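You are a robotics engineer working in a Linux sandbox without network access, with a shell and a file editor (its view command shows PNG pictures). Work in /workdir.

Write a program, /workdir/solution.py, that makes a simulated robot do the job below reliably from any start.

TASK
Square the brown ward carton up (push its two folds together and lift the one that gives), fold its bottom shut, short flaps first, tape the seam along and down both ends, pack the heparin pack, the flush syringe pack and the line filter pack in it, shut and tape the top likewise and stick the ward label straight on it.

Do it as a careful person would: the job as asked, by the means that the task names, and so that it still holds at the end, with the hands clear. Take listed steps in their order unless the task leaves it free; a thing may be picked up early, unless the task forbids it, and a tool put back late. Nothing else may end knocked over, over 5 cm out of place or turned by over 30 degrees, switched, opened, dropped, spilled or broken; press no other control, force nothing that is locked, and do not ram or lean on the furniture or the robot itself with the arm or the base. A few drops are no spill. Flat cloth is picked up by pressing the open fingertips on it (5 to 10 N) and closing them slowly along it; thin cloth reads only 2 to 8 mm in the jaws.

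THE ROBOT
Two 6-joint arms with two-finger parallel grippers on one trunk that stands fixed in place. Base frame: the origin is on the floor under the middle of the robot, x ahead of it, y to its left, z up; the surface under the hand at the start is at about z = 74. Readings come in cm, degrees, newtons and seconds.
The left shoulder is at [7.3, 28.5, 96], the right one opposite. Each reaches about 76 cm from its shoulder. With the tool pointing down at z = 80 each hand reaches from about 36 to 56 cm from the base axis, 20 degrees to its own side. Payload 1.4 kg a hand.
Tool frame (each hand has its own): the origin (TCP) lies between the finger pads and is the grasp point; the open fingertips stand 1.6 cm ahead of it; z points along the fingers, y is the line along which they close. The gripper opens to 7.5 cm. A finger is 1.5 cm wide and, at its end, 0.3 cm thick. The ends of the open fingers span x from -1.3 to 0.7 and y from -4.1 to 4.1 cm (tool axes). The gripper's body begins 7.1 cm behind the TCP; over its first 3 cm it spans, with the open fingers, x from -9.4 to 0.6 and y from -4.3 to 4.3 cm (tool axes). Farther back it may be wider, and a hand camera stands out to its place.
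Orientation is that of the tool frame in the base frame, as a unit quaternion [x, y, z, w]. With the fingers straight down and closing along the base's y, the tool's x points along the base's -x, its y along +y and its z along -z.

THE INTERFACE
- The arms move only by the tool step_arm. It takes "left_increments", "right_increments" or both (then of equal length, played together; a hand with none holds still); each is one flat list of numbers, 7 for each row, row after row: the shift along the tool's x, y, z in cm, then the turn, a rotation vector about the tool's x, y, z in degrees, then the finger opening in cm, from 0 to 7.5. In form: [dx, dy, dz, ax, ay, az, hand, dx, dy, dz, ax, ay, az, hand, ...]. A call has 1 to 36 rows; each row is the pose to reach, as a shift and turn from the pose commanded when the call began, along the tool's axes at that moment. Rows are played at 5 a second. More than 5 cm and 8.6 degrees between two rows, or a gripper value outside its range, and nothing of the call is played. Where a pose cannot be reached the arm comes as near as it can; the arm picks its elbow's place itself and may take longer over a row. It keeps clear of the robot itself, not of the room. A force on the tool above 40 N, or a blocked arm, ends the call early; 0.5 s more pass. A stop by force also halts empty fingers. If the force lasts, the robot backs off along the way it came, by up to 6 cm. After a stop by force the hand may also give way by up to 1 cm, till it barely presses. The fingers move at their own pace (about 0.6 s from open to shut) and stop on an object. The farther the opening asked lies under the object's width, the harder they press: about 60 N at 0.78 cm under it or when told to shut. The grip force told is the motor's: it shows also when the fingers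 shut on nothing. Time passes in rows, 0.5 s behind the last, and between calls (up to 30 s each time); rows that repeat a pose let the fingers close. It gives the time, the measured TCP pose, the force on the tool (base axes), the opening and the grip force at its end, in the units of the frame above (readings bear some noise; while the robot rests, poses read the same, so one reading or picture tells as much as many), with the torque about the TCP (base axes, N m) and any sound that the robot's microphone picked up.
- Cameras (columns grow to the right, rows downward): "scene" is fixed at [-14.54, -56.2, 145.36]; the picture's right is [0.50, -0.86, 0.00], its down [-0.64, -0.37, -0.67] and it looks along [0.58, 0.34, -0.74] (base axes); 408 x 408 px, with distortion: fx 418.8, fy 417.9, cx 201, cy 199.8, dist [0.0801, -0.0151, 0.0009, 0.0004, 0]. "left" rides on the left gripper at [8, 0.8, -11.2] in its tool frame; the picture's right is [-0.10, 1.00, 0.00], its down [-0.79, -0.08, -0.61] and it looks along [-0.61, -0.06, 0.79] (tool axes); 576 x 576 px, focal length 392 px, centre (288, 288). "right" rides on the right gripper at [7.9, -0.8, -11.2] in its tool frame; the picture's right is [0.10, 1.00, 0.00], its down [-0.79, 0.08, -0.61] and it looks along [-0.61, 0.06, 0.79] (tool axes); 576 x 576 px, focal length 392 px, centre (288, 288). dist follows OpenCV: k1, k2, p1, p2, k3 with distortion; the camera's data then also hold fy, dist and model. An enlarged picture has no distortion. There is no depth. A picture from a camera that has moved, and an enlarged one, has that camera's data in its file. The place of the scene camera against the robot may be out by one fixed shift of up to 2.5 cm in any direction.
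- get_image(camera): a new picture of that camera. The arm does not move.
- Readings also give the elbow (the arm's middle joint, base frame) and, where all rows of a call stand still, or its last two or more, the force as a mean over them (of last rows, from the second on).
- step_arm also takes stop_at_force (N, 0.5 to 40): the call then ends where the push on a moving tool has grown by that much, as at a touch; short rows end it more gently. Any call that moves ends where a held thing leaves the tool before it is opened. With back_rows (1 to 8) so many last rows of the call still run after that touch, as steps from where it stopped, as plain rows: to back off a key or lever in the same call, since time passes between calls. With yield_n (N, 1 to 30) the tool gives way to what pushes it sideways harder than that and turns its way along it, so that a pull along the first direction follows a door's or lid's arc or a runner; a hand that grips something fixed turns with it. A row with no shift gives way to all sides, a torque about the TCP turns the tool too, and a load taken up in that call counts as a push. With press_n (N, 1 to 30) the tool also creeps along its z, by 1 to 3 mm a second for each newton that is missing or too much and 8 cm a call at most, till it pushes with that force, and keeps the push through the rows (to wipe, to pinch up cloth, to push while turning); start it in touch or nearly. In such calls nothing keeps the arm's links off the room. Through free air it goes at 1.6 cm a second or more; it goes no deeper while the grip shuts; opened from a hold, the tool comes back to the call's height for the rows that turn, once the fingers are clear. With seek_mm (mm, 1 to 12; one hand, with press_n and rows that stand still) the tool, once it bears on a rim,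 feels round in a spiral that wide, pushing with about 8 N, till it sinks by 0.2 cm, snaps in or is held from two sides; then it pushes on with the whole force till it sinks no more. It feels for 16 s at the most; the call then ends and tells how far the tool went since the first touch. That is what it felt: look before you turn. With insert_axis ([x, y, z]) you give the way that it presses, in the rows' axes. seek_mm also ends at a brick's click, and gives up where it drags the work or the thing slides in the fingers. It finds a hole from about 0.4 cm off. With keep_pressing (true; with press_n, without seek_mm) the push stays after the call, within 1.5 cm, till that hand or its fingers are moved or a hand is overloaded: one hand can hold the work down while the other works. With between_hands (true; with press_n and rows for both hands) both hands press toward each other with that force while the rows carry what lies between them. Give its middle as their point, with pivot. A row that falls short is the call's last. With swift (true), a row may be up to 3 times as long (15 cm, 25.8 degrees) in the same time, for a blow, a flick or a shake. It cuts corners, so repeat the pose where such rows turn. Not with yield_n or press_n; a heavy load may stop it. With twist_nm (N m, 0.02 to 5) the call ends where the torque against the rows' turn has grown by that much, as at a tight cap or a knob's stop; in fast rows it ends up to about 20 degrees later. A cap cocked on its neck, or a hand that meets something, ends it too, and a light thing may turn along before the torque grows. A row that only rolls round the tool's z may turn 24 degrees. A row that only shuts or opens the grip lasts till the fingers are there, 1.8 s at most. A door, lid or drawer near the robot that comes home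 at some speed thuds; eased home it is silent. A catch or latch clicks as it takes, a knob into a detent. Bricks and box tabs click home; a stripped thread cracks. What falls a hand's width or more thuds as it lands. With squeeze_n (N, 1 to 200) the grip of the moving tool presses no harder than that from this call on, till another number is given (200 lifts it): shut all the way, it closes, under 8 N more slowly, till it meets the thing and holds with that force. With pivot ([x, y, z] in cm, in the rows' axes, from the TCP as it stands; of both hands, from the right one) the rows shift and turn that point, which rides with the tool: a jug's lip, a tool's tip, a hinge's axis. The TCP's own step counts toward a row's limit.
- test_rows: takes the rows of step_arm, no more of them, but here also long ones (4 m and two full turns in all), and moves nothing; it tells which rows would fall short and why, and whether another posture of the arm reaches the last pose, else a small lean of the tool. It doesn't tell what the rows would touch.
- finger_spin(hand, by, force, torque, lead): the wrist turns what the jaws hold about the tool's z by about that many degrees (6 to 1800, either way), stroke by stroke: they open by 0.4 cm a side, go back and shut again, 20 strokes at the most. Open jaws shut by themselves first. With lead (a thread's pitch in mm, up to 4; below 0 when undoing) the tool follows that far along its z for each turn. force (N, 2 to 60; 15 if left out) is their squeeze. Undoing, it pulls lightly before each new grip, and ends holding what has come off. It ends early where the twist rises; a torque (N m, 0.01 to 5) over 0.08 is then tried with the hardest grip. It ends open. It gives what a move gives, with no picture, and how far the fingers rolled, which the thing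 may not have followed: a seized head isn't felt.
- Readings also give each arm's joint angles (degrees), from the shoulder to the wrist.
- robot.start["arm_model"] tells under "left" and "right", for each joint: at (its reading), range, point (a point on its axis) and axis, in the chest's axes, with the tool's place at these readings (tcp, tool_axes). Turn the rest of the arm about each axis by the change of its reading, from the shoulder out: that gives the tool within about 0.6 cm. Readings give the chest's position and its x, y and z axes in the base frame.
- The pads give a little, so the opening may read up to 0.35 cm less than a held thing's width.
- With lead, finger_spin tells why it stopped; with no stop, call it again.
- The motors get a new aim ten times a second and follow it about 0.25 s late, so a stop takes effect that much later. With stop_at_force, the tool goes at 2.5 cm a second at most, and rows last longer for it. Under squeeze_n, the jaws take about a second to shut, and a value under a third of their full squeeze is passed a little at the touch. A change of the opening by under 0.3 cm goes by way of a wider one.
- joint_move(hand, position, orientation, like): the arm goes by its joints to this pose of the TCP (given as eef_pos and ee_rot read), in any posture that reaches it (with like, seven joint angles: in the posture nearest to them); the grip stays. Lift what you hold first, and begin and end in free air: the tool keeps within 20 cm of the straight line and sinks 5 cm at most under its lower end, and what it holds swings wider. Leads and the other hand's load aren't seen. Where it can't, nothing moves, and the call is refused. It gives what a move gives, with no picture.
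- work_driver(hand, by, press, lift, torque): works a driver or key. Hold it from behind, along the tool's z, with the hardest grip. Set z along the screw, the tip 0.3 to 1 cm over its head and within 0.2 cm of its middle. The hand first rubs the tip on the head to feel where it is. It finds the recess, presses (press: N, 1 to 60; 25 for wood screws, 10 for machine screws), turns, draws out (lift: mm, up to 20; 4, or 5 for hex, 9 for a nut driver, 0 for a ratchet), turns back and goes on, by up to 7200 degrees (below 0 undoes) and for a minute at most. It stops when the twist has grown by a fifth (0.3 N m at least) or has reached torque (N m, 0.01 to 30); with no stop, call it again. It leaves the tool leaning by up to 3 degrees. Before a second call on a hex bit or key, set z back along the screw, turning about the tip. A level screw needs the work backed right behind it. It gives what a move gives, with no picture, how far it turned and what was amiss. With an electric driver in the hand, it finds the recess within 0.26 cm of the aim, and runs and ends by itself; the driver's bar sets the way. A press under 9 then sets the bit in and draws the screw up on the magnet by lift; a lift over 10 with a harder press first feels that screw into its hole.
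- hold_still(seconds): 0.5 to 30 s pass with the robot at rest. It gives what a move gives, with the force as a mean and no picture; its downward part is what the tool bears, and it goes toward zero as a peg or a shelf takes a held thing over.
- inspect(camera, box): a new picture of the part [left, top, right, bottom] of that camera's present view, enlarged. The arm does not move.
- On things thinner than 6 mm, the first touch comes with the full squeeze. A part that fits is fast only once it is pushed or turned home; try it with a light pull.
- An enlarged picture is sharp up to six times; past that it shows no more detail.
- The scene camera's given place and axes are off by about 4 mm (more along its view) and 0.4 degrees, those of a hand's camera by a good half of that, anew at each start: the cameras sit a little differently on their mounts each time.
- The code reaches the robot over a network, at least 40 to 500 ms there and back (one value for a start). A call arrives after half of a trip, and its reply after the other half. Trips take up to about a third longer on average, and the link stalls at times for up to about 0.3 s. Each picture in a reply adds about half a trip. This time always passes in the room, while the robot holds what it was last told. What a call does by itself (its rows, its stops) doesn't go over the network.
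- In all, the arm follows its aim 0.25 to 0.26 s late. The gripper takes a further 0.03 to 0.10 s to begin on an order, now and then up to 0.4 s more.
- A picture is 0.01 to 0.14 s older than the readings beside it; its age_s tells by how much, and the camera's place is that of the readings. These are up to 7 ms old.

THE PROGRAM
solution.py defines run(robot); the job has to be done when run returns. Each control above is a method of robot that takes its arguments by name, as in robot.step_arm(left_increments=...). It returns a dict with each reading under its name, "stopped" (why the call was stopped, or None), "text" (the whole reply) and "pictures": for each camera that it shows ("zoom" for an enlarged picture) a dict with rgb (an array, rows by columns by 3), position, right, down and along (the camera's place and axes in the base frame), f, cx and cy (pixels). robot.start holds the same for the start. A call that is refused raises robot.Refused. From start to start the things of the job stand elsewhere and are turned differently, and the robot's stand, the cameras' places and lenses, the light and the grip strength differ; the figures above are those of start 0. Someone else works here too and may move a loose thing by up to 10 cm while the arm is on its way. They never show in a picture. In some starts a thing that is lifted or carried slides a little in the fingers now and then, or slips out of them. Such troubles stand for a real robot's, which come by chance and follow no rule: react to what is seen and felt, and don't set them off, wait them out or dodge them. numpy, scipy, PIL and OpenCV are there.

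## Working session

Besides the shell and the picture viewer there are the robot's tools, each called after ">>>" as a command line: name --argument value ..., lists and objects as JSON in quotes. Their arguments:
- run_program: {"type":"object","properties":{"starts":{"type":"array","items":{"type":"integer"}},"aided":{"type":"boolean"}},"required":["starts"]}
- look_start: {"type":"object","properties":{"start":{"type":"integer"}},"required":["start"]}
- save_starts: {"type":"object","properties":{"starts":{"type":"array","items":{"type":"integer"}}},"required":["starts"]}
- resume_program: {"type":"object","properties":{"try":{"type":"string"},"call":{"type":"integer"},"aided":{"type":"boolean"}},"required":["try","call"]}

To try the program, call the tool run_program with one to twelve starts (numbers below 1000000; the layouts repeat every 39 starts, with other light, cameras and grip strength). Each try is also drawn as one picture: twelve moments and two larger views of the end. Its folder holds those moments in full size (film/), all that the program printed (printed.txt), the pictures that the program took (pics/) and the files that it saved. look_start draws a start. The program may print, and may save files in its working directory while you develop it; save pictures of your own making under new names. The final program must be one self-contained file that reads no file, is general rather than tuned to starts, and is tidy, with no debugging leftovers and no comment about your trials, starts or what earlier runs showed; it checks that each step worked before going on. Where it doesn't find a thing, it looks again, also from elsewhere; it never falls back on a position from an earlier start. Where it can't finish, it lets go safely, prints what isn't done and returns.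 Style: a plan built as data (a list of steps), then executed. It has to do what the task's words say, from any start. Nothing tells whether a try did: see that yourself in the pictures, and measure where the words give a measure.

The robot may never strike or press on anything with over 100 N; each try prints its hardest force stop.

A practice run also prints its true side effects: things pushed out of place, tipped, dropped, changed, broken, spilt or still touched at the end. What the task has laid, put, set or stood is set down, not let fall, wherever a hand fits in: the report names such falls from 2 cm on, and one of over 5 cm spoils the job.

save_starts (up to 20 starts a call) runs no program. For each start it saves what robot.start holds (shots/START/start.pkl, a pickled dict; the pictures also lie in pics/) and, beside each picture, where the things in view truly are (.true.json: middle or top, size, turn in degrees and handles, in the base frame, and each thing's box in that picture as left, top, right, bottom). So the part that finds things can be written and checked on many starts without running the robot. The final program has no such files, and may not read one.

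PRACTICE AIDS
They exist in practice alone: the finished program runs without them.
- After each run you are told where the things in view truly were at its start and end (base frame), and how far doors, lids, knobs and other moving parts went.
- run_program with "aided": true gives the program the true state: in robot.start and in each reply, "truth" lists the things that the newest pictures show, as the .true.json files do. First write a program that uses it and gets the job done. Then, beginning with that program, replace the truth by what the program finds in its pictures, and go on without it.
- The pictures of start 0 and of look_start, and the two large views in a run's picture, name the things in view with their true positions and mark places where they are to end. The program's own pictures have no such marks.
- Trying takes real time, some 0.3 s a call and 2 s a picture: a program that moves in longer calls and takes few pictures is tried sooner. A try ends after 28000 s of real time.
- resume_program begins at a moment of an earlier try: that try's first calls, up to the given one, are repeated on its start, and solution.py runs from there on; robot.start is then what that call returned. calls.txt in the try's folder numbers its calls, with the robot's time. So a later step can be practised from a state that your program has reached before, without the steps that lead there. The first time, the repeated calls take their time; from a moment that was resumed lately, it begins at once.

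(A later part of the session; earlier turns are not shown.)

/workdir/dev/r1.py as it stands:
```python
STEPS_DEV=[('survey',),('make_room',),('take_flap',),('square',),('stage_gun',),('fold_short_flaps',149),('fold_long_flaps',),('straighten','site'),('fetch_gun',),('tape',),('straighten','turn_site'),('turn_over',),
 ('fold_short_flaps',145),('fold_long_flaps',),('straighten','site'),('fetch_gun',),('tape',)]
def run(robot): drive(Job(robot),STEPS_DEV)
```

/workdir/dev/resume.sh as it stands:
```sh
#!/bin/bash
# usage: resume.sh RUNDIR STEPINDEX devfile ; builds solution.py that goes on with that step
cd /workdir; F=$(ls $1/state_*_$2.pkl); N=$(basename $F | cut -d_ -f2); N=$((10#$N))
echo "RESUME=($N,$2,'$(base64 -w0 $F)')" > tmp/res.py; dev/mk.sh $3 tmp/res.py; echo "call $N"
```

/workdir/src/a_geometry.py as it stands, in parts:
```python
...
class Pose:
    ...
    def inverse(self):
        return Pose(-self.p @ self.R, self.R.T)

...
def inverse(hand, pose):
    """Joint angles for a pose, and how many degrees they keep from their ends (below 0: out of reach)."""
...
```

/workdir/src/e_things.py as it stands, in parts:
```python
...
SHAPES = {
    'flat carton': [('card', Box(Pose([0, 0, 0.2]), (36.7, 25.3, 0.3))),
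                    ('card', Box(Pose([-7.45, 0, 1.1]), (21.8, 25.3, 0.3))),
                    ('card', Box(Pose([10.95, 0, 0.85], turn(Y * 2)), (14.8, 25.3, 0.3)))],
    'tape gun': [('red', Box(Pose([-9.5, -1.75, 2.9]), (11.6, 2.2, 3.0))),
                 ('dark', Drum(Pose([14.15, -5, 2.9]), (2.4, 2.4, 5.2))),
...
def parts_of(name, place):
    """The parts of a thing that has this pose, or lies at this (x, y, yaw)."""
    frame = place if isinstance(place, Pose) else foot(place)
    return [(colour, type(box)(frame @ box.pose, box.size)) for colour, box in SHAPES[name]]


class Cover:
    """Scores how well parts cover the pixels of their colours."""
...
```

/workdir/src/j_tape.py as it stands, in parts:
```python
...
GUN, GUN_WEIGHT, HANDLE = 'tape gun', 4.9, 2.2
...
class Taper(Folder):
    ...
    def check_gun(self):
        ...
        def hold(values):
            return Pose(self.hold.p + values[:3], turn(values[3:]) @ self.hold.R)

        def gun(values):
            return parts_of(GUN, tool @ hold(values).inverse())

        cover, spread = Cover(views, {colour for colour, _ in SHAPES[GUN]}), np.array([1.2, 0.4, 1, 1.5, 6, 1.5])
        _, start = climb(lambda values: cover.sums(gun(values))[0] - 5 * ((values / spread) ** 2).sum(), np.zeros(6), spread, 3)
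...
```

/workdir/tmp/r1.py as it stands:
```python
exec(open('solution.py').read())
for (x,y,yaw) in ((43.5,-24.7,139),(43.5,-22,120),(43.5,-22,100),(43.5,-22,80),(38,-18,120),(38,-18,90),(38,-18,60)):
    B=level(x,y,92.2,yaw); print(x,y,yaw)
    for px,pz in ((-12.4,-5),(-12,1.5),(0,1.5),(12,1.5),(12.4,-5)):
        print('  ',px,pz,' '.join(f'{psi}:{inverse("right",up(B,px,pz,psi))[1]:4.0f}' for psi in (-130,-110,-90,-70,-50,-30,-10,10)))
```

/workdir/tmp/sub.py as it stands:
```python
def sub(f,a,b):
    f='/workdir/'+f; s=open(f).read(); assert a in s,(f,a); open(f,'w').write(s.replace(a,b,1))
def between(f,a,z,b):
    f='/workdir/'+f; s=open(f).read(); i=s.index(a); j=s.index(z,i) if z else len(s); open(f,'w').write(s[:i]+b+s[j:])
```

```bash
cd /workdir && cat src/g_slide.py src/h_square.py
```

```text
# ---------------------------------------------------------------- sliding things over the table under a fingertip

STEPS = [(i, j) for i in (-1, 0, 1) for j in (-1, 0, 1) if i or j]
SHIFTS = np.stack(np.meshgrid(*[np.arange(-33, 33.1, 1.5)] * 2, [0], indexing='ij'), axis=-1)[:, :, 0]
PRESS_SPOTS = {'flat carton': [(x, y, 1.1) for x in (-8, 0, 9) for y in (-4, 4)], 'tape gun': [HUB + heading(a) * 2.4 for a in range(0, 360, 90)],
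               **{name: [Z * size[2]] for name, (_, size) in PACKS.items()}}


class Slider(Scene):
    def slide_way(self, name, accept):
        """The frames along the easiest way to a place that is accepted."""
        start = foot(self.places[name])
        balls, obstacles = carried(start, BALLS[name]), Obstacles({**self.things, **(TRUNK if name in PACKS else {})}, (name,))
        gaps = np.array([obstacles.gaps((balls + np.insert(row, 3, 0, axis=1)[:, None]).reshape(-1, 4)).min(axis=0).reshape(len(row), -1).min(axis=1)
                         for row in SHIFTS])
        spots = start.p + SHIFTS
        reach = np.min([np.linalg.norm(spots - shoulder(hand) * [1, 1, 0] - Z * TABLE, axis=2) for hand in SIDE], axis=0)
        toll = 1 + 12 * ramp(gaps, 2.5, 0) + 200 * ramp(gaps, 0, -4) + 500 * ((self.desk.margin(spots) < 4) | (reach > 69))
        cost, home = np.full(gaps.shape, np.inf), (len(gaps) // 2,) * 2
        cost[home] = 0
        for _ in range(70):
            around = np.pad(cost, 1, constant_values=np.inf)
            cost = np.min([cost] + [np.roll(around, step, (0, 1))[1:-1, 1:-1] + toll * np.hypot(*step) for step in STEPS], axis=0)
        for cell in zip(*np.unravel_index(np.argsort(cost, axis=None), cost.shape)):
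            if cost[cell] < 450 and (gaps[cell] > 1.5 or cell == home) and accept(start + SHIFTS[cell]):
                cells = [cell]
                while cells[-1] != home:
                    cells.append(min((tuple(np.clip(np.add(cells[-1], step), 0, len(cost) - 1)) for step in STEPS), key=cost.__getitem__))
                shifts = np.array([SHIFTS[cell] for cell in cells[::-1]])
                shifts[1:-1] = (shifts[:-2] + shifts[1:-1] + shifts[2:]) / 3
                return [start + shift for shift in shifts]
        return None

    def slide_poses(self, frames, choice):
        spot, R = choice
        return [placing(frame.at(spot), frame.R @ frames[0].R.T @ R, TIP) for frame in frames]

    def slide_choice(self, name, frames, **options):
        """The hand, and its spot on the thing and its axes, that suit this way best; and the room they leave."""
        flat, results = name == 'flat carton', []
        keys = [frames[k] for k in sorted({0, len(frames) // 3, 2 * len(frames) // 3, len(frames) - 1})]
        for hand in SIDE:
            point = frames[len(frames) // 2].p
            if flat:
                ways = postures(hand, point, (-40, -20, 0, 20, 40), (55, 70)) + postures(hand, point, (0,), (90,), range(-90, 91, 30))
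            else:
                ways = postures(hand, point, (-36, -18, 0, 18, 36), (24, 32, 42, 54, 66, 80, 95), (-90, -45, 0, 45, 90), 66)
            choices = [(cost - 0.04 * (frames[-1].at(spot) - frames[0].at(spot)) @ frames[0].R @ unit(spot), (spot, R))
                       for cost, R in ways for spot in PRESS_SPOTS[name]]
            results.append((*self.best(hand, choices, lambda choice: [pose + Z * 0.5 for pose in self.slide_poses(keys, choice)], enough=1.8,
                                       opening=OPEN * flat, skip=(name, 'table'), other=arm_balls(OTHER[hand], REST[OTHER[hand]], 0), **options), hand))
        _, choice, room, _, hand = max(results, key=lambda result: result[0])
        return hand, choice, room

    def slide(self, name, frames, force):
        """Slides a thing along the frames and finds it anew. Stops short where no hand can follow."""
        hand, choice, room = self.slide_choice(name, frames)
        while room < 0.3 and len(frames) > 4:
            frames = frames[:len(frames) * 2 // 3]
            hand, choice, room = self.slide_choice(name, frames)
        if room < 0.1:
            raise Trouble('no hand gets at the ' + name)
        print('   slide', name, hand, frames[0].p[:2], frames[-1].p[:2], round(frames[-1].yaw - frames[0].yaw), 'room', round(room, 1))  #dev
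        self.rest(OTHER[hand])
        back = Z * 3 - choice[1][:, 2] * 3
        self.arrive(hand, self.slide_poses(frames, choice)[0] + back, OPEN * (name == 'flat carton'))
        seen = self.command[hand]
        if self.locate(name, hand, self.look(hand)) > 2.5:
            return
        found = foot(self.places[name])
        error = found.at(choice[0]) - frames[0].at(choice[0])
        poses = [pose + error * (1 - k / len(frames)) for k, pose in enumerate(self.slide_poses(frames, choice))]
        if self.command[hand].gap(seen)[0] > 3:
            self.travel(hand, poses[0] + back)
        self.move(hand, poses[0] + Z * 1.8, speed=2)
        self.settle(hand, tries=1)
        sink = self.touch(hand, poses[0] + Z * 0.8, -Z) - 0.8
        ahead = [ZERO] + [unit(b.p - a.p + 1e-6) for a, b in zip(poses, poses[1:])]
        self.move(hand, *[pushing(hand, pose - Z * sink, (way * 0.35 - Z) * force) for pose, way in zip(poses, ahead)], speed=1.2, spin=3, rows=2)
        self.move(hand, poses[-1] + Z * 1.5, poses[-1] + back, speed=1.5)
        self.put(name, (*frames[-1].p[:2], self.places[name][2] + wrap(frames[-1].yaw - frames[0].yaw)))
        self.locate(name, hand, self.look(hand))

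    def shift_until(self, name, accept, force=7):
        """Slides a thing until its place is accepted; accept(frame, slack) is asked with more slack for a place yet to be reached."""
        for _ in range(5):
            if accept(foot(self.places[name]), 0):
                return
            frames = self.slide_way(name, lambda frame: accept(frame, 1))
            if not frames:
                raise Trouble('there is no way to slide the ' + name)
            self.slide(name, frames, force)
        raise Trouble('the %s does not slide where it should' % name)


# ---------------------------------------------------------------- making room, and squaring the carton up

BODY = Box(Pose(Z * 2), (25, 19, 4)).balls()
FOOTPRINT = np.vstack([BODY, [(x, 9.5 * cos(a), 12.5 + 9.5 * sin(a), 3) for x in (-9, -3, 3, 9) for a in range(0, 360, 30)]])
WORK_ROOM = np.array([(-16, 0, 8, 4), (-18, 0, 15, 6), (-18, 0, 22, 6), (17, 0, 7, 4), (20, 0, 13, 6)], float)
TURN_ROOM = np.array([(-17, 0, 11, 5), (-24, 7, 14, 7), (20, 0, 13, 6)], float)
DWELL = 24  # rows for which a fold is held, so that it springs back less
LOWER_TIP = np.array([-0.3, -OPEN / 2, 1.6])
HOOK = axes(heading(-98, -48), x=heading(-8))


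def hooking(flat, y, z):
    """The open left hand with its lower fingertip at the short bottom flap of the flat carton."""
    return flat @ placing(np.array([7, y, z]), HOOK, LOWER_TIP)


def on_flap(bend):
    """The left hand on that flap, seen from the flap's wall: x along the wall from its crease, y toward the flap, z outward."""
    return Pose([3.5, 5.3, 0], turn(X * bend)) @ Pose([0, 6.5, 0], axes(heading(-98), x=X))


ALOFT = placing(np.array([44, -6, 107.0]), turn(Z * 50) @ turn(X * 10), on_flap(25).p)


def rolled(angle):
    return ALOFT @ Pose(ZERO, turn(Y * angle)) @ on_flap(np.interp(angle, (0, 90), (25, 12)))


def standing(site):
    """The left hand on the flap of the carton that stands at this site."""
    return site @ Pose([11, -7.5, 12.6], np.column_stack([Y, Z, X])) @ on_flap(26)


class Squarer(Slider):
    def packs_near(self, balls, margin=1.0):
        packs = [name for name in PACKS if name in self.places]
        return [name for name in packs if Obstacles({name: self.things[name + ' 0']}).nearest(balls)[0] < margin]

    def choose_sites(self):
        """Where the carton is to stand for taping, and where for being turned over and packed: in good reach and clear of what stays."""
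        fixed, gun = Obstacles(self.things, ('pack', 'flat carton', 'gun')), Obstacles({key: self.things[key] for key in self.things if 'gun' in key})
        gauge = self.gauge('left', 2, ('pack', 'flat carton', 'gun', 'arm'))

        def cost(place, body, ends, farthest):
            frame = foot(place)
            body, ends = carried(frame, body), carried(frame, ends)
            room = min(fixed.nearest(body)[0] - 1, fixed.nearest(ends)[0], gun.nearest(body)[0] - 1, self.desk.margin(body[:, :3]).min() + 2)
            left, right = np.hypot(*(frame.at(X * 11) - shoulder('left'))[:2]), np.hypot(*(frame.p - shoulder('right'))[:2])
            return (max(0, 2 - room) * 2 + max(0, left - farthest) * 0.8 + max(0, 34 - right) * 0.8 + max(0, right - 38) * 0.6
                    + len(self.packs_near(body)) * 0.15)

        def for_taping(place):
            return cost(place, BODY, WORK_ROOM, 53.5) + np.hypot(place[0] - 41, place[1] + 24) * 0.1 + abs(place[2] - 124) * 0.15

        def for_turning(place):
            return cost(place, FOOTPRINT, TURN_ROOM, 57) + np.hypot(*(place - self.site)[:2]) * 0.1 + abs(place[2] - 108) * 0.05

        def for_twisting(place):
            carton = Carton([*place, 0, 0, 0, 0, 0], ON_BOTTOM)
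            _, last, grips = PINCHES['outer']
            room = max(gauge([carton.flap('outer', fold) @ grip for fold in (last, 50, 0)])[0] for _, grip in grips)
            return for_turning(place) + max(0, 1.5 - room) * 3

        spots = list(product(np.arange(32, 49, 1.5), np.arange(-36, -5, 1.5)))
        self.site = min((np.r_[spot, yaw] for spot in spots for yaw in (120, 124, 128)), key=for_taping)
        self.turn_site = min(sorted((np.r_[spot, yaw] for spot in spots for yaw in (90, 96, 102, 108, 114)), key=for_turning)[:80], key=for_twisting)
        print('   sites', self.site, self.turn_site, round(for_taping(self.site), 1), round(for_turning(self.turn_site), 1), round(for_twisting(self.turn_site), 1))  #dev

    def claim(self):
        """Balls that fill what the carton needs at its sites."""
        return np.vstack([carried(foot(self.site), BODY), carried(foot(self.turn_site), np.vstack([FOOTPRINT, TURN_ROOM]))])

    def hook_keys(self, flat):
        return [hooking(flat, 14.1, 1), hooking(flat, 8.2, 3.5), hooking(flat, 15, 9)]

    def choose_bench(self, chosen):
        """Where the flat carton has to lie for the left hand to get at its flap: where it is, else as chosen before, else anew."""
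        here = self.places['flat carton']
        gauge = self.gauge('left', OPEN, ('pack', 'flat carton', 'table', 'arm'))
        if gauge(self.hook_keys(foot(here)))[0] > 0.9:
            return here
        if chosen is not None and np.hypot(*(chosen - here)[:2]) > 3:
            return chosen
        fixed, best = Obstacles(self.things, ('pack', 'flat carton')), (np.inf, None)
        for shift in sorted(product(range(-10, 19, 2), range(-20, 21, 2), range(-64, 33, 8)), key=lambda s: np.hypot(s[0], s[1]) + abs(s[2]) * 0.4):
            cost, flat = (np.hypot(*shift[:2]) + abs(shift[2]) * 0.4) * 0.1, foot(here + shift)
            if cost > best[0]:
                break
            room = min(gauge(self.hook_keys(flat), 1)[0], self.desk.margin(flat.p) - 8)
            if room > 1:
                balls = carried(flat, BALLS['flat carton'])
                room = min(room, fixed.nearest(balls)[0] + 1)
                best = min(best, (cost + max(0, 2.2 - room) * 2 + 0.5 * len(self.packs_near(balls)), tuple(here + shift)))
        if best[1] is None:
            raise Trouble('there is no place to square the carton')
        return np.array(best[1])

    def make_room(self):
        self.choose_sites()
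        chosen = None
        for _ in range(7):
            chosen = self.choose_bench(chosen)
            here, bench = foot(self.places['flat carton']), foot(chosen)
            frames = [here.toward(bench, share) for share in np.linspace(0, 1, 12)]
            moving = max(here.gap(bench)) > 0.1
            zones = [self.claim()] + [arm_balls('left', pose, OPEN) for pose in self.hook_keys(bench)]
            zones += [carried(frame, BALLS['flat carton']) for frame in frames[5::2] if moving]
            print('   bench', bench.p[:2], round(bench.yaw), moving)  #dev
            if self.clear_packs(np.vstack(zones)):
                continue
            if not moving:
                return
            self.slide('flat carton', frames, 8)
        raise Trouble('the flat carton does not slide to where it can be squared')

    def clear_packs(self, zone):
        """Slides the packs out of the zone, and to where they can be fetched once the carton stands. True, if any had to move."""
        carton = Carton([*self.turn_site, 0, 0, 0, 0, 0], ON_BOTTOM).boxes()

        def fit(name):
            def accept(frame, slack):
                return (Obstacles({name: parts_of(name, frame)[0][1]}).nearest(zone)[0] > 0.8 + 1.7 * slack
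                        and self.slide_choice(name, [frame], extra=carton)[2] > 0.6 + 0.8 * slack)
            return accept

        amiss = [name for name in PACKS if not fit(name)(foot(self.places[name]), 0)]
        for name in sorted(amiss, key=lambda name: -self.desk.frame.local(self.middle(name))[1]):
            self.shift_until(name, fit(name))
        return bool(amiss)

    def pin(self):
        """Finds the flat carton anew and pins it down with the right hand. Returns its frame and the right hand's pose."""
        for _ in range(3):
            self.rest('right')
            self.arrive('left', hooking(foot(self.places['flat carton']), 17, 8), OPEN)
            if self.locate('flat carton', 'left', self.look('left')) < 1.5:
                break
            self.make_room()
        flat = foot(self.places['flat carton'])
        self.travel('left', hooking(flat, 16, 7), OPEN)
        ways = postures('right', flat.p, range(-45, 46, 15), (50, 60, 70, 80), pitch=80) + postures('right', flat.p, (0,), (90,), range(-90, 91, 30))
        choices = [(cost + abs(x - 7) * 0.1 + abs(y + 2) * 0.1, placing(flat.at(x, y, 0.9), R, TIP)) for x in (7, 3, -1) for y in (-2, -5) for cost, R in ways]
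        hands = np.vstack([arm_balls('left', pose, OPEN) for pose in self.hook_keys(flat)])
        pin = self.choose('right', choices, lambda pose: [pose + Z * 0.5, pose + Z * 4], opening=OPEN, skip=('flat carton', 'table'), other=hands, enough=1.6)
        self.arrive('right', pin + Z * 4, OPEN)
        self.move('right', pin + Z, pushing('right', pin, -Z * 16), speed=1)
        print('   pin', flat.local(pin.at(TIP)))  #dev
        return flat, pin

    def nudge_flap(self, flat, height):
        """Presses the fingertip against the flap's edge and carries it up, so that it stays a little raised. False, if it met no edge."""
        def on_edge(bend, force):
            pose = hooking(flat, 5.3 + 7.1 * cos(bend), height + 7.1 * sin(bend))
            return pushing('left', pose, flat.R @ turn(X * bend) @ [0, -force, min(3, bend / 6)], LOWER_TIP)

        for y in (13.9, 13.2):
            self.move('left', hooking(flat, y, height), speed=0.6)
            self.settle('left', within=0.05)
        self.move('left', hooking(flat, 12.3, height), on_edge(0, 3), speed=0.4)
        tip = flat.local(self.pose('left').at(LOWER_TIP))
        truth('edge', round(height, 2), tip)  #dev
        met = tip[1] > 12
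        if met:
            self.move('left', *[on_edge(bend, 5 - bend / 16) for bend in range(4, 41, 6)], speed=0.5)
            peek(self, 'nudged', flat.local(self.pose('left').at(LOWER_TIP)))  #dev
        self.move('left', hooking(flat, 15, self.command['left'].at(LOWER_TIP)[2] - TABLE + 0.5), speed=1)
        return met

    def pinch_flap(self, flat, floor):
        """Hooks the raised flap up and shuts the fingers on it. Returns their opening."""
        self.move('left', hooking(flat, 14.2, floor + 1.3), speed=1.5)
        self.settle('left', tries=1)
        self.move('left', *[hooking(flat, 5.3 + r * cos(a), floor + 1.3 + r * sin(a)) for a, r in ((0, 6.4), (15, 5.6), (30, 4.8), (42, 3.9))], speed=0.5)
        start = self.command['left']
        self.play({'left': [(start @ Pose(Y * -3.6 * k / 8), OPEN * (1 - k / 8)) for k in range(1, 9)]}, squeeze_n=20)
        width = self.grip('left', 0)
        peek(self, 'pinched', round(width, 2))  #dev
        return width

    def take_flap(self):
        """The right hand pins the carton while the left one feels for the upper flap's edge, from above, and pinches that flap."""
        heights = list(np.arange(1.0, 0.2, -0.12))
        while heights:
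            flat, pin = self.pin()
            self.move('left', hooking(flat, 14.2, 1.2), speed=2)
            self.settle('left', tries=1)
            floor = -self.touch('left', hooking(flat, 14.2, 0), -Z, LOWER_TIP)
            self.move('left', hooking(flat, 14.2, floor + 1.5))
            print('   floor', round(floor, 2))  #dev
            while heights and not self.nudge_flap(flat, floor + heights.pop(0)):
                pass
            held = 0.1 < self.pinch_flap(flat, floor) < 0.52
            if not held:
                self.move('left', self.command['left'], self.command['left'] @ Pose(Z * -7), opening=3, speed=1.5, rows=3)
            self.move('right', pin + Z * 3, pin + Z * 7)
            if held:
                return
        raise Trouble('the flap of the flat carton could not be pinched')

    def square(self):
        flat = foot(self.places['flat carton'])
        self.rest('right')
        self.put('flat carton', None)
        under = max(0, 19 - flat.at(-18.5, 12.6, 0)[0])
        lifted = self.command['left'].turned(flat.R[:, 1] * -14, flat.at(X * -18.5)) + flat.R[:, 0] * min(12, under / cos(flat.yaw))
        self.move('left', self.command['left'].turned(flat.R[:, 1] * -14, flat.at(X * -18.5)), lifted, lifted + Z * 8, speed=1.5, spin=3)
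        self.move('left', rolled(0), speed=2, spin=4)
        peek(self, 'aloft', ALOFT.at(7.5, 0, 0), ALOFT.at(-11, 0, 0))  #dev
        stop = placing(ALOFT.at(-18, 3, 0), pointing(30, 50), TIP)
        self.travel('right', stop + Z * 6, 0)
        self.move('right', stop, speed=1.5)
        for angles in ((20, 45, 70, 90), (147,) * DWELL, (75,)):
            self.move('left', *map(rolled, angles), spin=5)
            peek(self, 'rolled', angles[-1])  #dev
        self.move('right', stop + Z * 4, post('right', -30, 28, 110, 52))
        self.rest('right')
        site = foot(self.site) @ level(0, 3, 0, -9)
        over = standing(site) + (Z * 6 + site.R[:, 0] * 4)
        self.move('left', rolled(75).toward(over, 0.5) + Z * 4, over, speed=2, spin=5)
        peek(self, 'hanging', site.at(11, 0, 12.6), site.at(-11, 0, 12.6))  #dev
        self.move('left', standing(site) + Z * 1.5, standing(site) - Z * 0.3, speed=1)
        peek(self, 'down')  #dev
        self.play({'left': [(self.command['left'], opening) for opening in (1, 1, 1.6, 1.6, 2.5, 2.5, 4, 4)]})
        self.move('left', self.command['left'] @ Pose(Z * -6))
        self.stand(Carton([*self.site, -6, -22, 0, 0, 0], ON_FLAPS))
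        self.find_carton()
```

```bash
cd /workdir && cat src/i_fold.py src/k_turn.py dev/dry.py dev/fake.py tmp/vis.py
```

```text
# ---------------------------------------------------------------- folding flaps

FOLD_RADIUS, SPRING_BACK, BEND = 5.6, 0.59, 108
CREASE_MOMENT, TWIST_FORCE, BEND_FORCE = 0.02, 8, 6


class Folder(Squarer):
    def twist(self, wall):
        """Pinches a flap and turns it about its hinge while pressing down: a push would only shove the light carton along."""
        (hand, last, grips), carton = PINCHES[wall], self.carton
        first, axis = carton.folds[wall], -carton.hinge(wall).R[:, 1]

        def keys(grip):
            return [carton.flap(wall) @ grip @ Pose(Z * -6)] + [carton.flap(wall, fold) @ grip for fold in np.linspace(first, last, 4)]

        self.rest(OTHER[hand])
        grip = self.choose(hand, grips, keys, opening=0.5, skip=('carton' if hand == 'left' else wall + ' flap',), enough=1.5)
        self.arrive(hand, keys(grip)[0], 4)
        self.move(hand, keys(grip)[1], speed=1.5)
        if 0.1 < self.grip(hand, 0) < 0.6:
            peek(self, 'pinched', wall, grip.p, grip.R[:, 2])  #dev
            path = []
            for fold in np.linspace(first, last, 22):
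                moment = max(0, CREASE_MOMENT * WALLS[wall][2] * ramp(fold - first, 0, 35) - TWIST_FORCE * grip.p[2] * sin(fold) / 100)
                path.append(pushing(hand, carton.flap(wall, fold) @ grip, -Z * TWIST_FORCE, ZERO, axis * moment))
            self.move(hand, *path, *path[-1:] * DWELL)
            x, _, z = carton.hinge(wall).local(self.pose(hand).p)
            peek(self, 'twisted', round(bearing([z, -x])))  #dev
            self.stand(carton.folded(**{wall: SPRING_BACK * min(bearing([z, -x]), last)}))
            self.move(hand, self.carton.flap(wall) @ grip, rows=8)
        self.grip(hand, 2.5)
        self.move(hand, self.command[hand] @ Pose(Z * -6), speed=2)
        self.find_carton(carton)

    def back_up(self, hand, wall):
        """Sets the shut fingertips against a wall, so that the carton cannot slide that way. Returns the way back."""
        hinge = self.carton.hinge(wall)
        choices = [(cost * 0.4 + R[:, 2] @ hinge.R[:, 0] * 2, placing(hinge.at(0.5, 0, -1.8), R, TIP))
                   for cost, R in postures(hand, hinge.p, range(-60, 61, 15), range(25, 96, 10), range(-90, 91, 30))]
        out = hinge.R[:, 0] * 3
        pose = self.choose(hand, choices, lambda pose: [pose + out * 0.4, pose + out], opening=0, enough=1, other=self.balls(OTHER[hand], REST[OTHER[hand]]))
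        print('   backs', hinge.R.T @ pose.R[:, 2], hinge.R.T @ pose.R[:, 0])  #dev
        self.rest(OTHER[hand])
        self.arrive(hand, pose + out, 0)
        self.move(hand, pose, speed=1)
        return pose + out

    def lean_on(self, hand, wall, way, folds, at, dwell=0):
        """Leads a fingertip along the way that a short flap takes through these angles, and presses on the flap as it goes."""
        first = self.carton.folds[wall]
        forces = np.interp(folds, (first, first + 20, max(80, first + 21), max(115, first + 22)), (0, BEND_FORCE, BEND_FORCE, 2.5))
        path = [pushing(hand, pose, self.carton.flap(wall, fold).R[:, 0] * -force, at) for pose, fold, force in zip(way, folds, forces)]
        self.move(hand, *path, *path[-1:] * (2 + dwell))

    def bend(self, wall):
        """The left hand's shut fingertips press the near flap down while the right ones back the carton up."""
        carton, hinge, first = self.carton, self.carton.hinge(wall), self.carton.folds[wall]
        folds = np.linspace(first - 20, BEND, 26)

        def poses(choice, folds):
            return [placing(carton.flap(wall, fold).at(0.4, choice[0], FOLD_RADIUS), choice[1], TIP) for fold in folds]

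        backing = self.back_up('right', 'far')
        choices = [(cost * 0.4 + abs(R[:, 2] @ hinge.R[:, 0] + 0.6) * 2 + abs(along) * 0.4, (along, R)) for along in (0, -2, 2)
                   for cost, R in postures('left', hinge.p, range(-60, 61, 15), range(25, 96, 10), range(-90, 91, 30))]
        choice = self.choose('left', choices, lambda choice: poses(choice, folds[::5]), opening=0, skip=(wall + ' flap',), enough=1.5)
        self.arrive('left', *poses(choice, [first - 32]), 0)
        self.lean_on('left', wall, poses(choice, folds), folds, TIP, DWELL)
        peek(self, 'bent', wall, choice[0], hinge.local(self.pose('left').at(TIP)))  #dev
        self.stand(carton.folded(**{wall: SPRING_BACK * BEND}))
        self.move('left', *poses(choice, np.linspace(BEND, 50, 8)), *[pose + Z * 3 for pose in poses(choice, [50])])
        self.move('right', backing)
        self.find_carton(*[carton.folded(**{wall: fold}) for fold in np.arange(first, 50, 12)])

    def crease(self, wall, last):
        """The open right hand comes down astride a short wall, one finger on the flap, and squeezes the flap toward the wall."""
        carton, hinge, first, s = self.carton, self.carton.hinge(wall), self.carton.folds[wall], 1 if wall == 'far' else -1
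        folds, inner = np.linspace(min(first, 70) - 20, 122, 26), TIP + Y * s * (OPEN / 2 + 0.15)

        def poses(choice, folds):
            leans = np.interp(folds, (30, 110), choice[1:])
            return [placing(carton.flap(wall, fold).at(0.2, choice[0] * s, np.interp(fold, (90, 122), (5.2, 5.8))),
                            hinge.R @ axes([0, s * sin(lean), -cos(lean)], y=-X * s), inner) for fold, lean in zip(folds, leans)]

        backing = self.back_up('left', 'near') if first < 50 else self.rest('left')
        choices = [(abs(high - low) * 0.01 + abs(along) * 0.2, (along, high, low)) for along in np.arange(-4.5, 0.1, 0.5) for high in (0, 10, 20, 30) for low in (-4, 0, 4, 8, 12)]
        choice = self.choose('right', choices, lambda choice: poses(choice, folds[::5]), opening=OPEN, skip=(wall,), enough=1.2)
        way = poses(choice, folds)
        print('   crease', choice, self.gauge('right', OPEN, (wall,))(way))  #dev
        self.arrive('right', *poses(choice, [folds[0] - 10]), OPEN)
        self.lean_on('right', wall, way, folds, inner)
        depth = -hinge.local(self.pose('right').at(inner))[2]
        peek(self, 'astride', hinge.local(self.pose('right').at(inner)))  #dev
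        gap = CARD + np.clip(depth, 2, 4) * np.tan(np.radians(180 - last))
        way[-1] += hinge.R[:, 0] * (CARD / 2 - gap / 2 - hinge.local(way[-1].p)[0])
        self.move('right', way[-1])
        insist(self.play, {'right': [(way[-1], gap)] * DWELL}, squeeze_n=20)
        done = depth > 2 and self.width('right') < gap + 0.4
        peek(self, 'creased', wall, round(gap, 2), self.width('right'), self.reading.get('right_finger_force'))  #dev
        insist(self.play, {'right': [(way[-1], opening) for opening in np.linspace(gap + 0.5, OPEN, 8)]})
        insist(self.move, 'right', *poses(choice, np.linspace(115, 40, 8)), speed=1.2)
        if backing:
            self.move('left', backing)
        self.stand(carton.folded(**{wall: SPRING_BACK * last if done else 60}))
        self.find_carton(*[carton.folded(**{wall: fold}) for fold in np.arange(min(first, 49), 50, 12) if not done])
        # The long flaps hide a short one that is folded this far, so what the fingers felt counts.
        self.stand(self.carton.folded(**{wall: SPRING_BACK * last if done else min(self.carton.folds[wall], 60)}))

    def work_flap(self, wall, least, action, *arguments):
        """Repeats an action until the flap rests folded by at least this angle."""
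        for _ in range(4):
            if self.carton.folds[wall] < least:
                action(wall, *arguments)
        if self.carton.folds[wall] < least:
            raise Trouble('the %s flap does not fold' % wall)

    def fold_short_flaps(self, crease):
        for wall in ('far', 'near'):
            self.work_flap(wall, 15, self.twist)
        self.work_flap('far', 72, self.crease, crease)
        self.work_flap('near', 52, self.bend)
        self.work_flap('near', 76, self.crease, crease)

    def fold_long_flaps(self):
        for wall in ('outer', 'inner'):
            self.work_flap(wall, 38, self.twist)

    def hold_down(self, spots, pitch, force, **options):
        """The left hand's shut fingertips press on the carton, at one of these spots. Returns their pose."""
        frame = self.carton.frame
        choices = [(cost + 0.15 * k, placing(frame.at(spot), R, TIP)) for k, spot in enumerate(spots)
                   for cost, R in postures('left', frame.p, range(-60, 31, 10), range(20, 71, 10), range(-90, 91, 30), pitch)]
        pose = self.choose('left', choices, lambda pose: [pose + Z * 1.2], opening=0, enough=1.5, **options)
        print('   hold', frame.local(pose.at(TIP)), frame.R.T @ pose.R[:, 2], self.gauge('left', 0, **options)([pose + Z * 1.2]))  #dev
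        self.travel('left', pose + Z * 2.5 - pose.R[:, 2] * 1.5, 0)
        self.settle('left', tries=1)
        self.move('left', pose + Z * 0.5, pushing('left', pose, -Z * force), speed=0.8)
        return pose

    def let_go(self, hand, pose):
        self.move(hand, pose + Z, pose + Z * 2.5 - pose.R[:, 2] * 3, speed=1.2)


# ---------------------------------------------------------------- carrying the carton between both hands

SECTION = np.array([(0, y, z) for y in (-7.7, 7.7) for z in (5.6, -12.8)])
CLAMP_FORCE, CLAMP_OPENING = 7, {'left': 5, 'right': 0}


def axle(place, roll, lift=0):
    """A level frame in the middle of the carton, when that is rolled by this angle from standing on its flaps."""
    return foot(place) + Z * (lift - (SECTION @ turn(X * roll).T)[:, 2].min())


def on_end(hand, frame, R, roll, out):
    """A hand at its end wall. The left one turns the carton with two fingertips; the right one is only a pivot."""
    if hand == 'left':
        return frame @ placing(X * (11.2 + out), turn(X * roll) @ R, np.array([-1, 0, 1.6]))
    return frame @ placing(X * -(11.2 + out), R, TIP)


class Carrier(Taper):
    def carry(self, start, goal, first, last):
        """Clamps the carton by its end walls and carries it from start to goal, while rolling it from the first to the last angle."""
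        shares = np.linspace(0, 1, 31 if first != last else 16)
        keys = [(axle(start + (goal - start) * share, first + (last - first) * share, np.interp(share, (0, 0.14, 0.86, 1), (0, 1.5, 1.5, 0))),
                 (last - first) * (share - 0.5)) for share in shares]
        ways = {'left': [(abs(pitch - 33) * 0.03 + abs(roll) * 0.01, turn(X * roll) @ pointing(180, pitch))
                         for pitch in (25, 33, 41) for roll in range(-45, 46, 15)],
                'right': [((1 - pointing(azimuth, pitch)[0, 2]) * 3 + abs(roll) * 0.003, pointing(azimuth, pitch, roll))
                          for azimuth in range(-72, 1, 6) for pitch in range(10, 61, 10) for roll in range(-100, 101, 20)]}

        def poses(hand, R, keys, out):
            return [on_end(hand, frame, R, roll, out) for frame, roll in keys]

        chosen = {}
        for hand in SIDE:
            sweep = {'sweep': Drum(keys[len(keys) // 2][0] @ Pose(ZERO, turn(Y * 90)), (30, 30, 16 if any(goal != start) else 20))}
            chosen[hand] = self.choose(hand, ways[hand], lambda R: poses(hand, R, keys[::len(keys) // 2], 0) + poses(hand, R, keys[::len(keys) - 1], 3),
                                       opening=CLAMP_OPENING[hand], skip=('carton', 'arm'), extra=sweep, enough=1.2)
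            print('   clamp', hand, chosen[hand][:, 2], chosen[hand][:, 0])  #dev
        for hand in SIDE:
            self.travel(hand, *poses(hand, chosen[hand], keys[:1], 3), CLAMP_OPENING[hand])
        self.settle(*SIDE, tries=1)
        closing = [(2, 0), (1, 0), (0, 0), (0, 0.25), (0, 0.5), (0, 0.75), (0, 1)]
        script = [(keys[0], *step) for step in closing] + [(key, 0, 1) for key in keys] + [(keys[-1], *step) for step in closing[::-1] + [(3, 0)]]
        self.play({hand: [(pushing(hand, *poses(hand, chosen[hand], [key], out), key[0].R[:, 0] * -SIDE[hand] * CLAMP_FORCE * share), CLAMP_OPENING[hand])
                          for key, out, share in script] for hand in SIDE})
        peek(self, 'carried')  #dev

    def straighten(self, name):
        """Brings the carton to the site of this name, if it stands off it."""
        site = getattr(self, name)
        for _ in range(3):
            here, roll = self.carton.values[:3], 180 * (self.carton.height == ON_BOTTOM)
            if np.hypot(*(here - site)[:2]) < 2.5 and abs(here[2] - site[2]) < 4.5:
                return
            self.carry(here, site, roll, roll)
            self.stand(Carton([*site, *self.carton.values[3:]], self.carton.height))
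            self.find_carton()
        raise Trouble('the carton does not stay at its site')

    def turn_over(self):
        """Two quarter turns stand the carton on its taped bottom."""
        self.carry(self.carton.values[:3], self.turn_site, 0, 90)
        self.stand(None)
        self.things['carton'] = Drum(axle(self.turn_site, 90) @ Pose(ZERO, turn(Y * 90)), (27, 27, 22))
        self.carry(self.turn_site, self.turn_site, 90, 180)
        self.stand(Carton([*self.turn_site, 0, 0, 0, 0, 0], ON_BOTTOM))
        self.find_carton()
"""kinematic dry run with the truth in place of vision: python3 dev/dry.py [-v] START..."""
import sys,pickle,io,contextlib,os
os.chdir('/workdir'); exec(open('solution.py').read())
LAY=pickle.load(open('tmp/lay.pkl','rb'))
class Fake:
    class Refused(Exception): pass
    def __init__(s,n):
        s.start=pickle.load(open(f'shots/{n}/start.pkl','rb')); s.n=0; s.msgs=[]
        s.P={h:forward(h,np.delete(s.start[h+'_joint angles'],2))[0] for h in SIDE}; s.g={h:7.5 for h in SIDE}
    def reply(s):
        r={'text':'t: 0'+' snap'*(sys._getframe(6).f_locals.get('push_x') is not None and sys._getframe(6).f_locals.get('x')==18),'stopped':None,'pictures':{}}
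        for h in SIDE: r.update({h+'_eef_pos':s.P[h].p,h+'_joint angles':np.insert(inverse(h,s.P[h])[0],2,0),h+'_gripper_width':s.g[h],h+'_ft_force':np.zeros(3),h+'_ft_torque':np.zeros(3)})
        return r
    def step_arm(s,**k):
        s.n+=1; rows={h:np.reshape(k[h+'_increments'],(-1,7)) for h in SIDE if h+'_increments' in k}; P0=dict(s.P); worst={}
        W=Obstacles({**TRUNK,**s.job.things,'table':Box(Pose([40,0,69]),(200,200,8))},('flat','carton','what may')+('gun',)*(sys._getframe(4).f_code.co_name in('grip','move')))
        for i in range(len(next(iter(rows.values())))):
            for h,r in rows.items():
                P=P0[h]@Pose(r[i,:3],turn(r[i,3:6])); d,a=P.gap(s.P[h]); s.P[h]=P; s.g[h]=r[i,6]
                c={'reach':inverse(h,P)[1]/5-.3,'row':min(5-d,8.6-a)}
                B=s.job.balls(h,P,r[i,6]); tip=np.linalg.norm(B[:,:3]-P.p,axis=1)<2+r[i,6]/2
                g,n=W.nearest(B[~tip]); c[n]=g
                c['arm']=between(B,arm_balls(OTHER[h],s.P[OTHER[h]],s.g[OTHER[h]]))-2
                for n,v in c.items():
                    if v<min(0,worst.get((h,n),0)): worst[h,n]=v
        if worst:
            st=[f for f in traceback.extract_stack() if f.name not in('call','play','move','step_arm','travel','arrive')][-1]
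            s.msgs.append(f'{st.name}:{st.lineno} '+', '.join(f'{h[0]} {n} {v:.1f}' for (h,n),v in worst.items()))
        return s.reply()
    def other(s,**k): s.n+=1; return s.reply()
    get_image=inspect=hold_still=other
def peek(*a,**k): pass
truth=snapshot=carton_miss=gun_miss=peek
exec(open('dev/fake.py').read())
verbose='-v' in sys.argv
for n in [int(a) for a in sys.argv[1:] if a!='-v'] or [n for n in LAY if FULL(LAY[n])]:
    f=Fake(n); f.job=Dry(f); f.job.truth=LAY[n]; out=io.StringIO(); t=time.time(); LOG['n']=0
    with contextlib.redirect_stdout(sys.stdout if verbose else out): drive(f.job,STEPS_DEV)
    L=out.getvalue().splitlines(); keep=[l.strip()[:150] for l in L if 'TROUBLE' in l or (os.environ.get('SHOW') and any(w in l for w in os.environ['SHOW'].split(',')))]
    print(n,getattr(f.job,'site',''),f.n,getattr(f,'tests',0),f'{time.time()-t:.0f}s',sum('slide' in l for l in L),'|'.join(keep),'|'.join(dict.fromkeys(f.msgs))[:400],flush=True)
def FULL(T): return all(k in T for k in ('left wall','back wall','red tape gun','carton leaflet'))
Fake.test_rows=lambda s,**k:(setattr(s,'tests',getattr(s,'tests',0)+1),{'text':''})[1]
class Dry(Job):
    def survey(s):
        T=s.truth; a=np.array(T['left wall']['centre']); k=np.array(T['back wall']['centre'])
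        s.put('flat carton',[*((a*15+k*22)/37)[:2],bearing(a-k)])
        for n in list(SHAPES)[1:]: t=T[{'tape gun':'red tape gun'}.get(n,n)]; s.put(n,[*t['centre'][:2],t['yaw']])
        D=s.desk=object.__new__(Desk); lf=T['carton leaflet']; D.yaw=-45 if lf['yaw']+90<-20 else 0; D.frame=level(0,0,TABLE,D.yaw)
        c=D.frame.local(s.middle('flat carton')); D.front,D.back,D.left=c[0]-20,c[0]+52,max(D.frame.local(s.middle(n))[1] for n in s.places)+11
        D.boxes={'left wall':Box(D.frame@Pose([0,D.left+21,50]),(400,40,100)),'back wall':Box(D.frame@Pose([D.back+21,0,50]),(40,400,100)),
                 'leaflet':Box(level(*lf['centre'][:2],TABLE,lf['yaw']+90)@Pose(X*-9.65,turn(Y*20))@Pose([8,0,10]),(16,43,37))}
        D.border=D.frame.local(carried(foot(s.places['tape gun']),BALLS['tape gun'])[:,:3])[:,1].min()-7
        s.things.update({**D.boxes,'other work':Box(D.frame@Pose([60,D.border-30,0]),(200,60,18))})
        s.rest('right','left')
    def look(s,*h): return [None]
    def locate(s,*a,**k): return 0
    def find_carton(s,*a,**k):
        for h in SIDE: s.watch(h,s.carton.frame.at(0,0,-1),44,55)
    def touch(s,hand,pose,way,at=TIP): s.move(hand,pose+way*.2); return 0
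    def grip(s,hand,opening,squeeze=200):
        Job.grip(s,hand,opening,squeeze); f=traceback.extract_stack()[-2].name
        return {'pinch_flap':.25,'twist':.3,'take':sys._getframe(1).f_locals.get('width')}.get(f,opening)
    def check_gun(s): s.watch('left', s.carton.frame.at(0, 0, 7), 42, 35); return True
    def roll(s,way,drift):
        for x,z,t,*f in way: s.move('right',s.upright(x,z,t),speed=1,spin=5)
        return True
    def holds(s,*a): return True
    def nudge_flap(s,*a): Job.nudge_flap(s,*a); return True
INK=dict(table=(112,135,118),card=(170,125,80),tape=(190,120,40),red=(185,55,50),white=(215,208,200),dark=(35,38,42),pack=(215,208,200),green=(40,140,90),blue=(50,90,180))
def render(f,hand):
    s=SIDE[hand]; C=f.P[hand]@Pose([8,.8*s,-11.2],axes(unit([-.61,-.06*s,.79]),x=unit([-.10*s,1,0])))
    v=object.__new__(View); v.eye=C; v.focal=392.; v.centre=np.array([288.,288]); W=f.world; D=W.desk
    im=np.zeros((576,576,3),np.uint8); im[:]=(60,45,35)
    def draw(b,ink):
        o=v.outline(b.corners())
        if o is not None: cv2.fillConvexPoly(im,np.int32(np.clip(o,-2e4,2e4)*16),ink,cv2.LINE_AA,4)
    draw(Box(D.frame@Pose([(D.front+D.back)/2,D.left-80,-.05]),(D.back-D.front,160,.1)),INK['table'])
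    for b in D.boxes.values(): draw(b,INK['white']) if b is not D.boxes['leaflet'] else draw(Box(b.pose@Pose([-8,0,4]),(.1,42,28)),INK['white'])
    J=f.job; places=J.places if J.desk and len(J.places)>=1 and 'other work' in J.things and LOG['step']!='survey' else W.places; parts=[]
    for n,p in places.items():
        parts+=[(q,0) for q in parts_of(n,p)]
        if n in PACKS: z=PACKS[n][1]; parts.append(((PACKS[n][0],Box(foot(p)@Pose([0,1.5,z[2]]),(z[0],1.5,.02))),-6))
    if J.carton: parts+=[(q,0) for q in J.carton.parts()]
    if len(J.load['right'])>60: parts+=[(q,-30) for q in parts_of(GUN,f.P['right']@J.hold.inverse())]
    parts+=[(('dark',b),0) for b in TRUNK.values()]
    for k,((c,b),bias) in enumerate(sorted(parts,key=lambda q:-np.linalg.norm(q[0][1].pose.p-C.p)-q[1]+3*q[0][1].pose.p[2]*(q[0][0]!='card'))): draw(b,tuple(int(x*(1-.06*(k%3))) for x in INK[c]))
    return dict(rgb=im,position=C.p,right=C.R[:,0],down=C.R[:,1],along=C.R[:,2],f=392.,cx=288.,cy=288.)
if '-r' in sys.argv:
    sys.argv.remove('-r'); Truthful=Dry
    class Dry(Job):
        touch=Truthful.touch; grip=Truthful.grip; nudge_flap=Truthful.nudge_flap; holds=Truthful.holds; roll=Truthful.roll
    def get_image(f,camera):
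        if not hasattr(f,'world'):
            f.world=Truthful(f); f.world.truth=f.job.truth; f.world.rest=lambda *a:0; f.world.survey()
        r=f.other(); r['pictures']={camera:render(f,camera)}; return r
    Fake.get_image=get_image
    _gi=get_image; SHOTS=[]
    def get_image(f,camera):
        r=_gi(f,camera); SHOTS.append(r['pictures'][camera]['rgb']); pickle.dump(SHOTS[-24:],open('tmp/shots.pkl','wb')); return r
    Fake.get_image=get_image
exec(open('/workdir/tmp/env.py').read())
import glob,json
from PIL import Image
def load(run,sel=lambda d:True,fresh=False):
    D=pickle.load(open(run+'/views.pkl','rb')); fs=[f for f in sorted(glob.glob(run+'/pics/*.png')) if '/000_' not in f and ('left' in f or 'right' in f)][-len(D):]
    for d,f in zip(D,fs): d['file']=f
    D=[d for d in D if sel(d)]; V=[]; tables={}; cal=Calibration()
    for d in D:
        h=d['hand']; fs=[d['file']]
        pic=dict(d['pic'],rgb=np.array(Image.open(fs[0]).convert('RGB')))
        if not fresh: cal=Calibration(); cal.offset,cal.doubt=d['cal']; tables=d['tables']
        v=View(pic,h,Pose(*d['read']),d['width'],d['other'],cal,tables); v.rec=d; v.T=d['T']; v.cal=cal; V.append(v)
    return V
COL=dict(table=(0,160,0),card=(200,140,60),white=(255,255,255),tape=(255,200,0),red=(255,0,0),green=(0,255,200),blue=(0,0,255))
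def classes(v):
    im=np.zeros(v.rgb.shape)+90*(1-v.colour['dark'][...,None])
    for k,c in COL.items(): a=v.colour[k][...,None]; im=im*(1-a)+a*np.array(c)
    im[v.open<.5]=(120,0,120); return im.astype(np.uint8)
def overlay(v,parts,marks=True,col=(0,255,255)):
    im=v.rgb.copy()
    for c,b in parts:
        o=v.outline(b.corners())
        if o is not None: cv2.polylines(im,[np.int32(o*16)],True,col,1,cv2.LINE_AA,4)
    if marks:
        for m in edge_marks(v,parts,4): cv2.circle(im,(int(m[5]),int(m[6])),1,(255,0,0) if m[7]==0 else (0,0,255) if m[8] else (255,255,0),-1)
    return im
def sheet(ims,cols=4,size=300,out='tmp/m.png'):
    ims=[cv2.resize(i,(size,size),interpolation=cv2.INTER_AREA) for i in ims]; ims+=[ims[0]*0]*(-len(ims)%cols)
    Image.fromarray(np.vstack([np.hstack(ims[k:k+cols]) for k in range(0,len(ims),cols)])).save(out)

def truthplace(T,name):
    if name=='flat carton':
        a=np.array(T['left wall']['centre']); k=np.array(T['back wall']['centre']); return np.array([*((a*15+k*22)/37)[:2],bearing(a-k)])
    t=T[{'tape gun':'red tape gun'}.get(name,name)]; return np.array([*t['centre'][:2],t['yaw']])
def miss(T,name,p):
    try: d=np.array(p)-truthplace(T,name)
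    except KeyError: return None
    d[2]=wrap(d[2],360 if name in('tape gun','ward label') else 180); return d.round(1)
```

```bash
cd /workdir && cat > tmp/e1.py <<'E'
from sub import *
f='src/j_tape.py'
sub(f,"""            return parts_of(GUN, tool @ hold(values).inverse())

        cover, spread = Cover(views, {colour for colour, _ in SHAPES[GUN]}), np.array""","""            return [('tape', box) for colour, box in parts_of(GUN, tool @ hold(values).inverse()) if colour != 'red']

        cover, spread = Cover(views, ['tape']), np.array""")
E
PYTHONPATH=tmp python3 tmp/e1.py; ls runs/073_start22/*.pkl; dev/resume.sh runs/073_start22 8 dev/r1.py
```

```text
runs/073_start22/state_159_6.pkl
runs/073_start22/state_193_7.pkl
runs/073_start22/state_193_8.pkl
runs/073_start22/views.pkl
call 193
```

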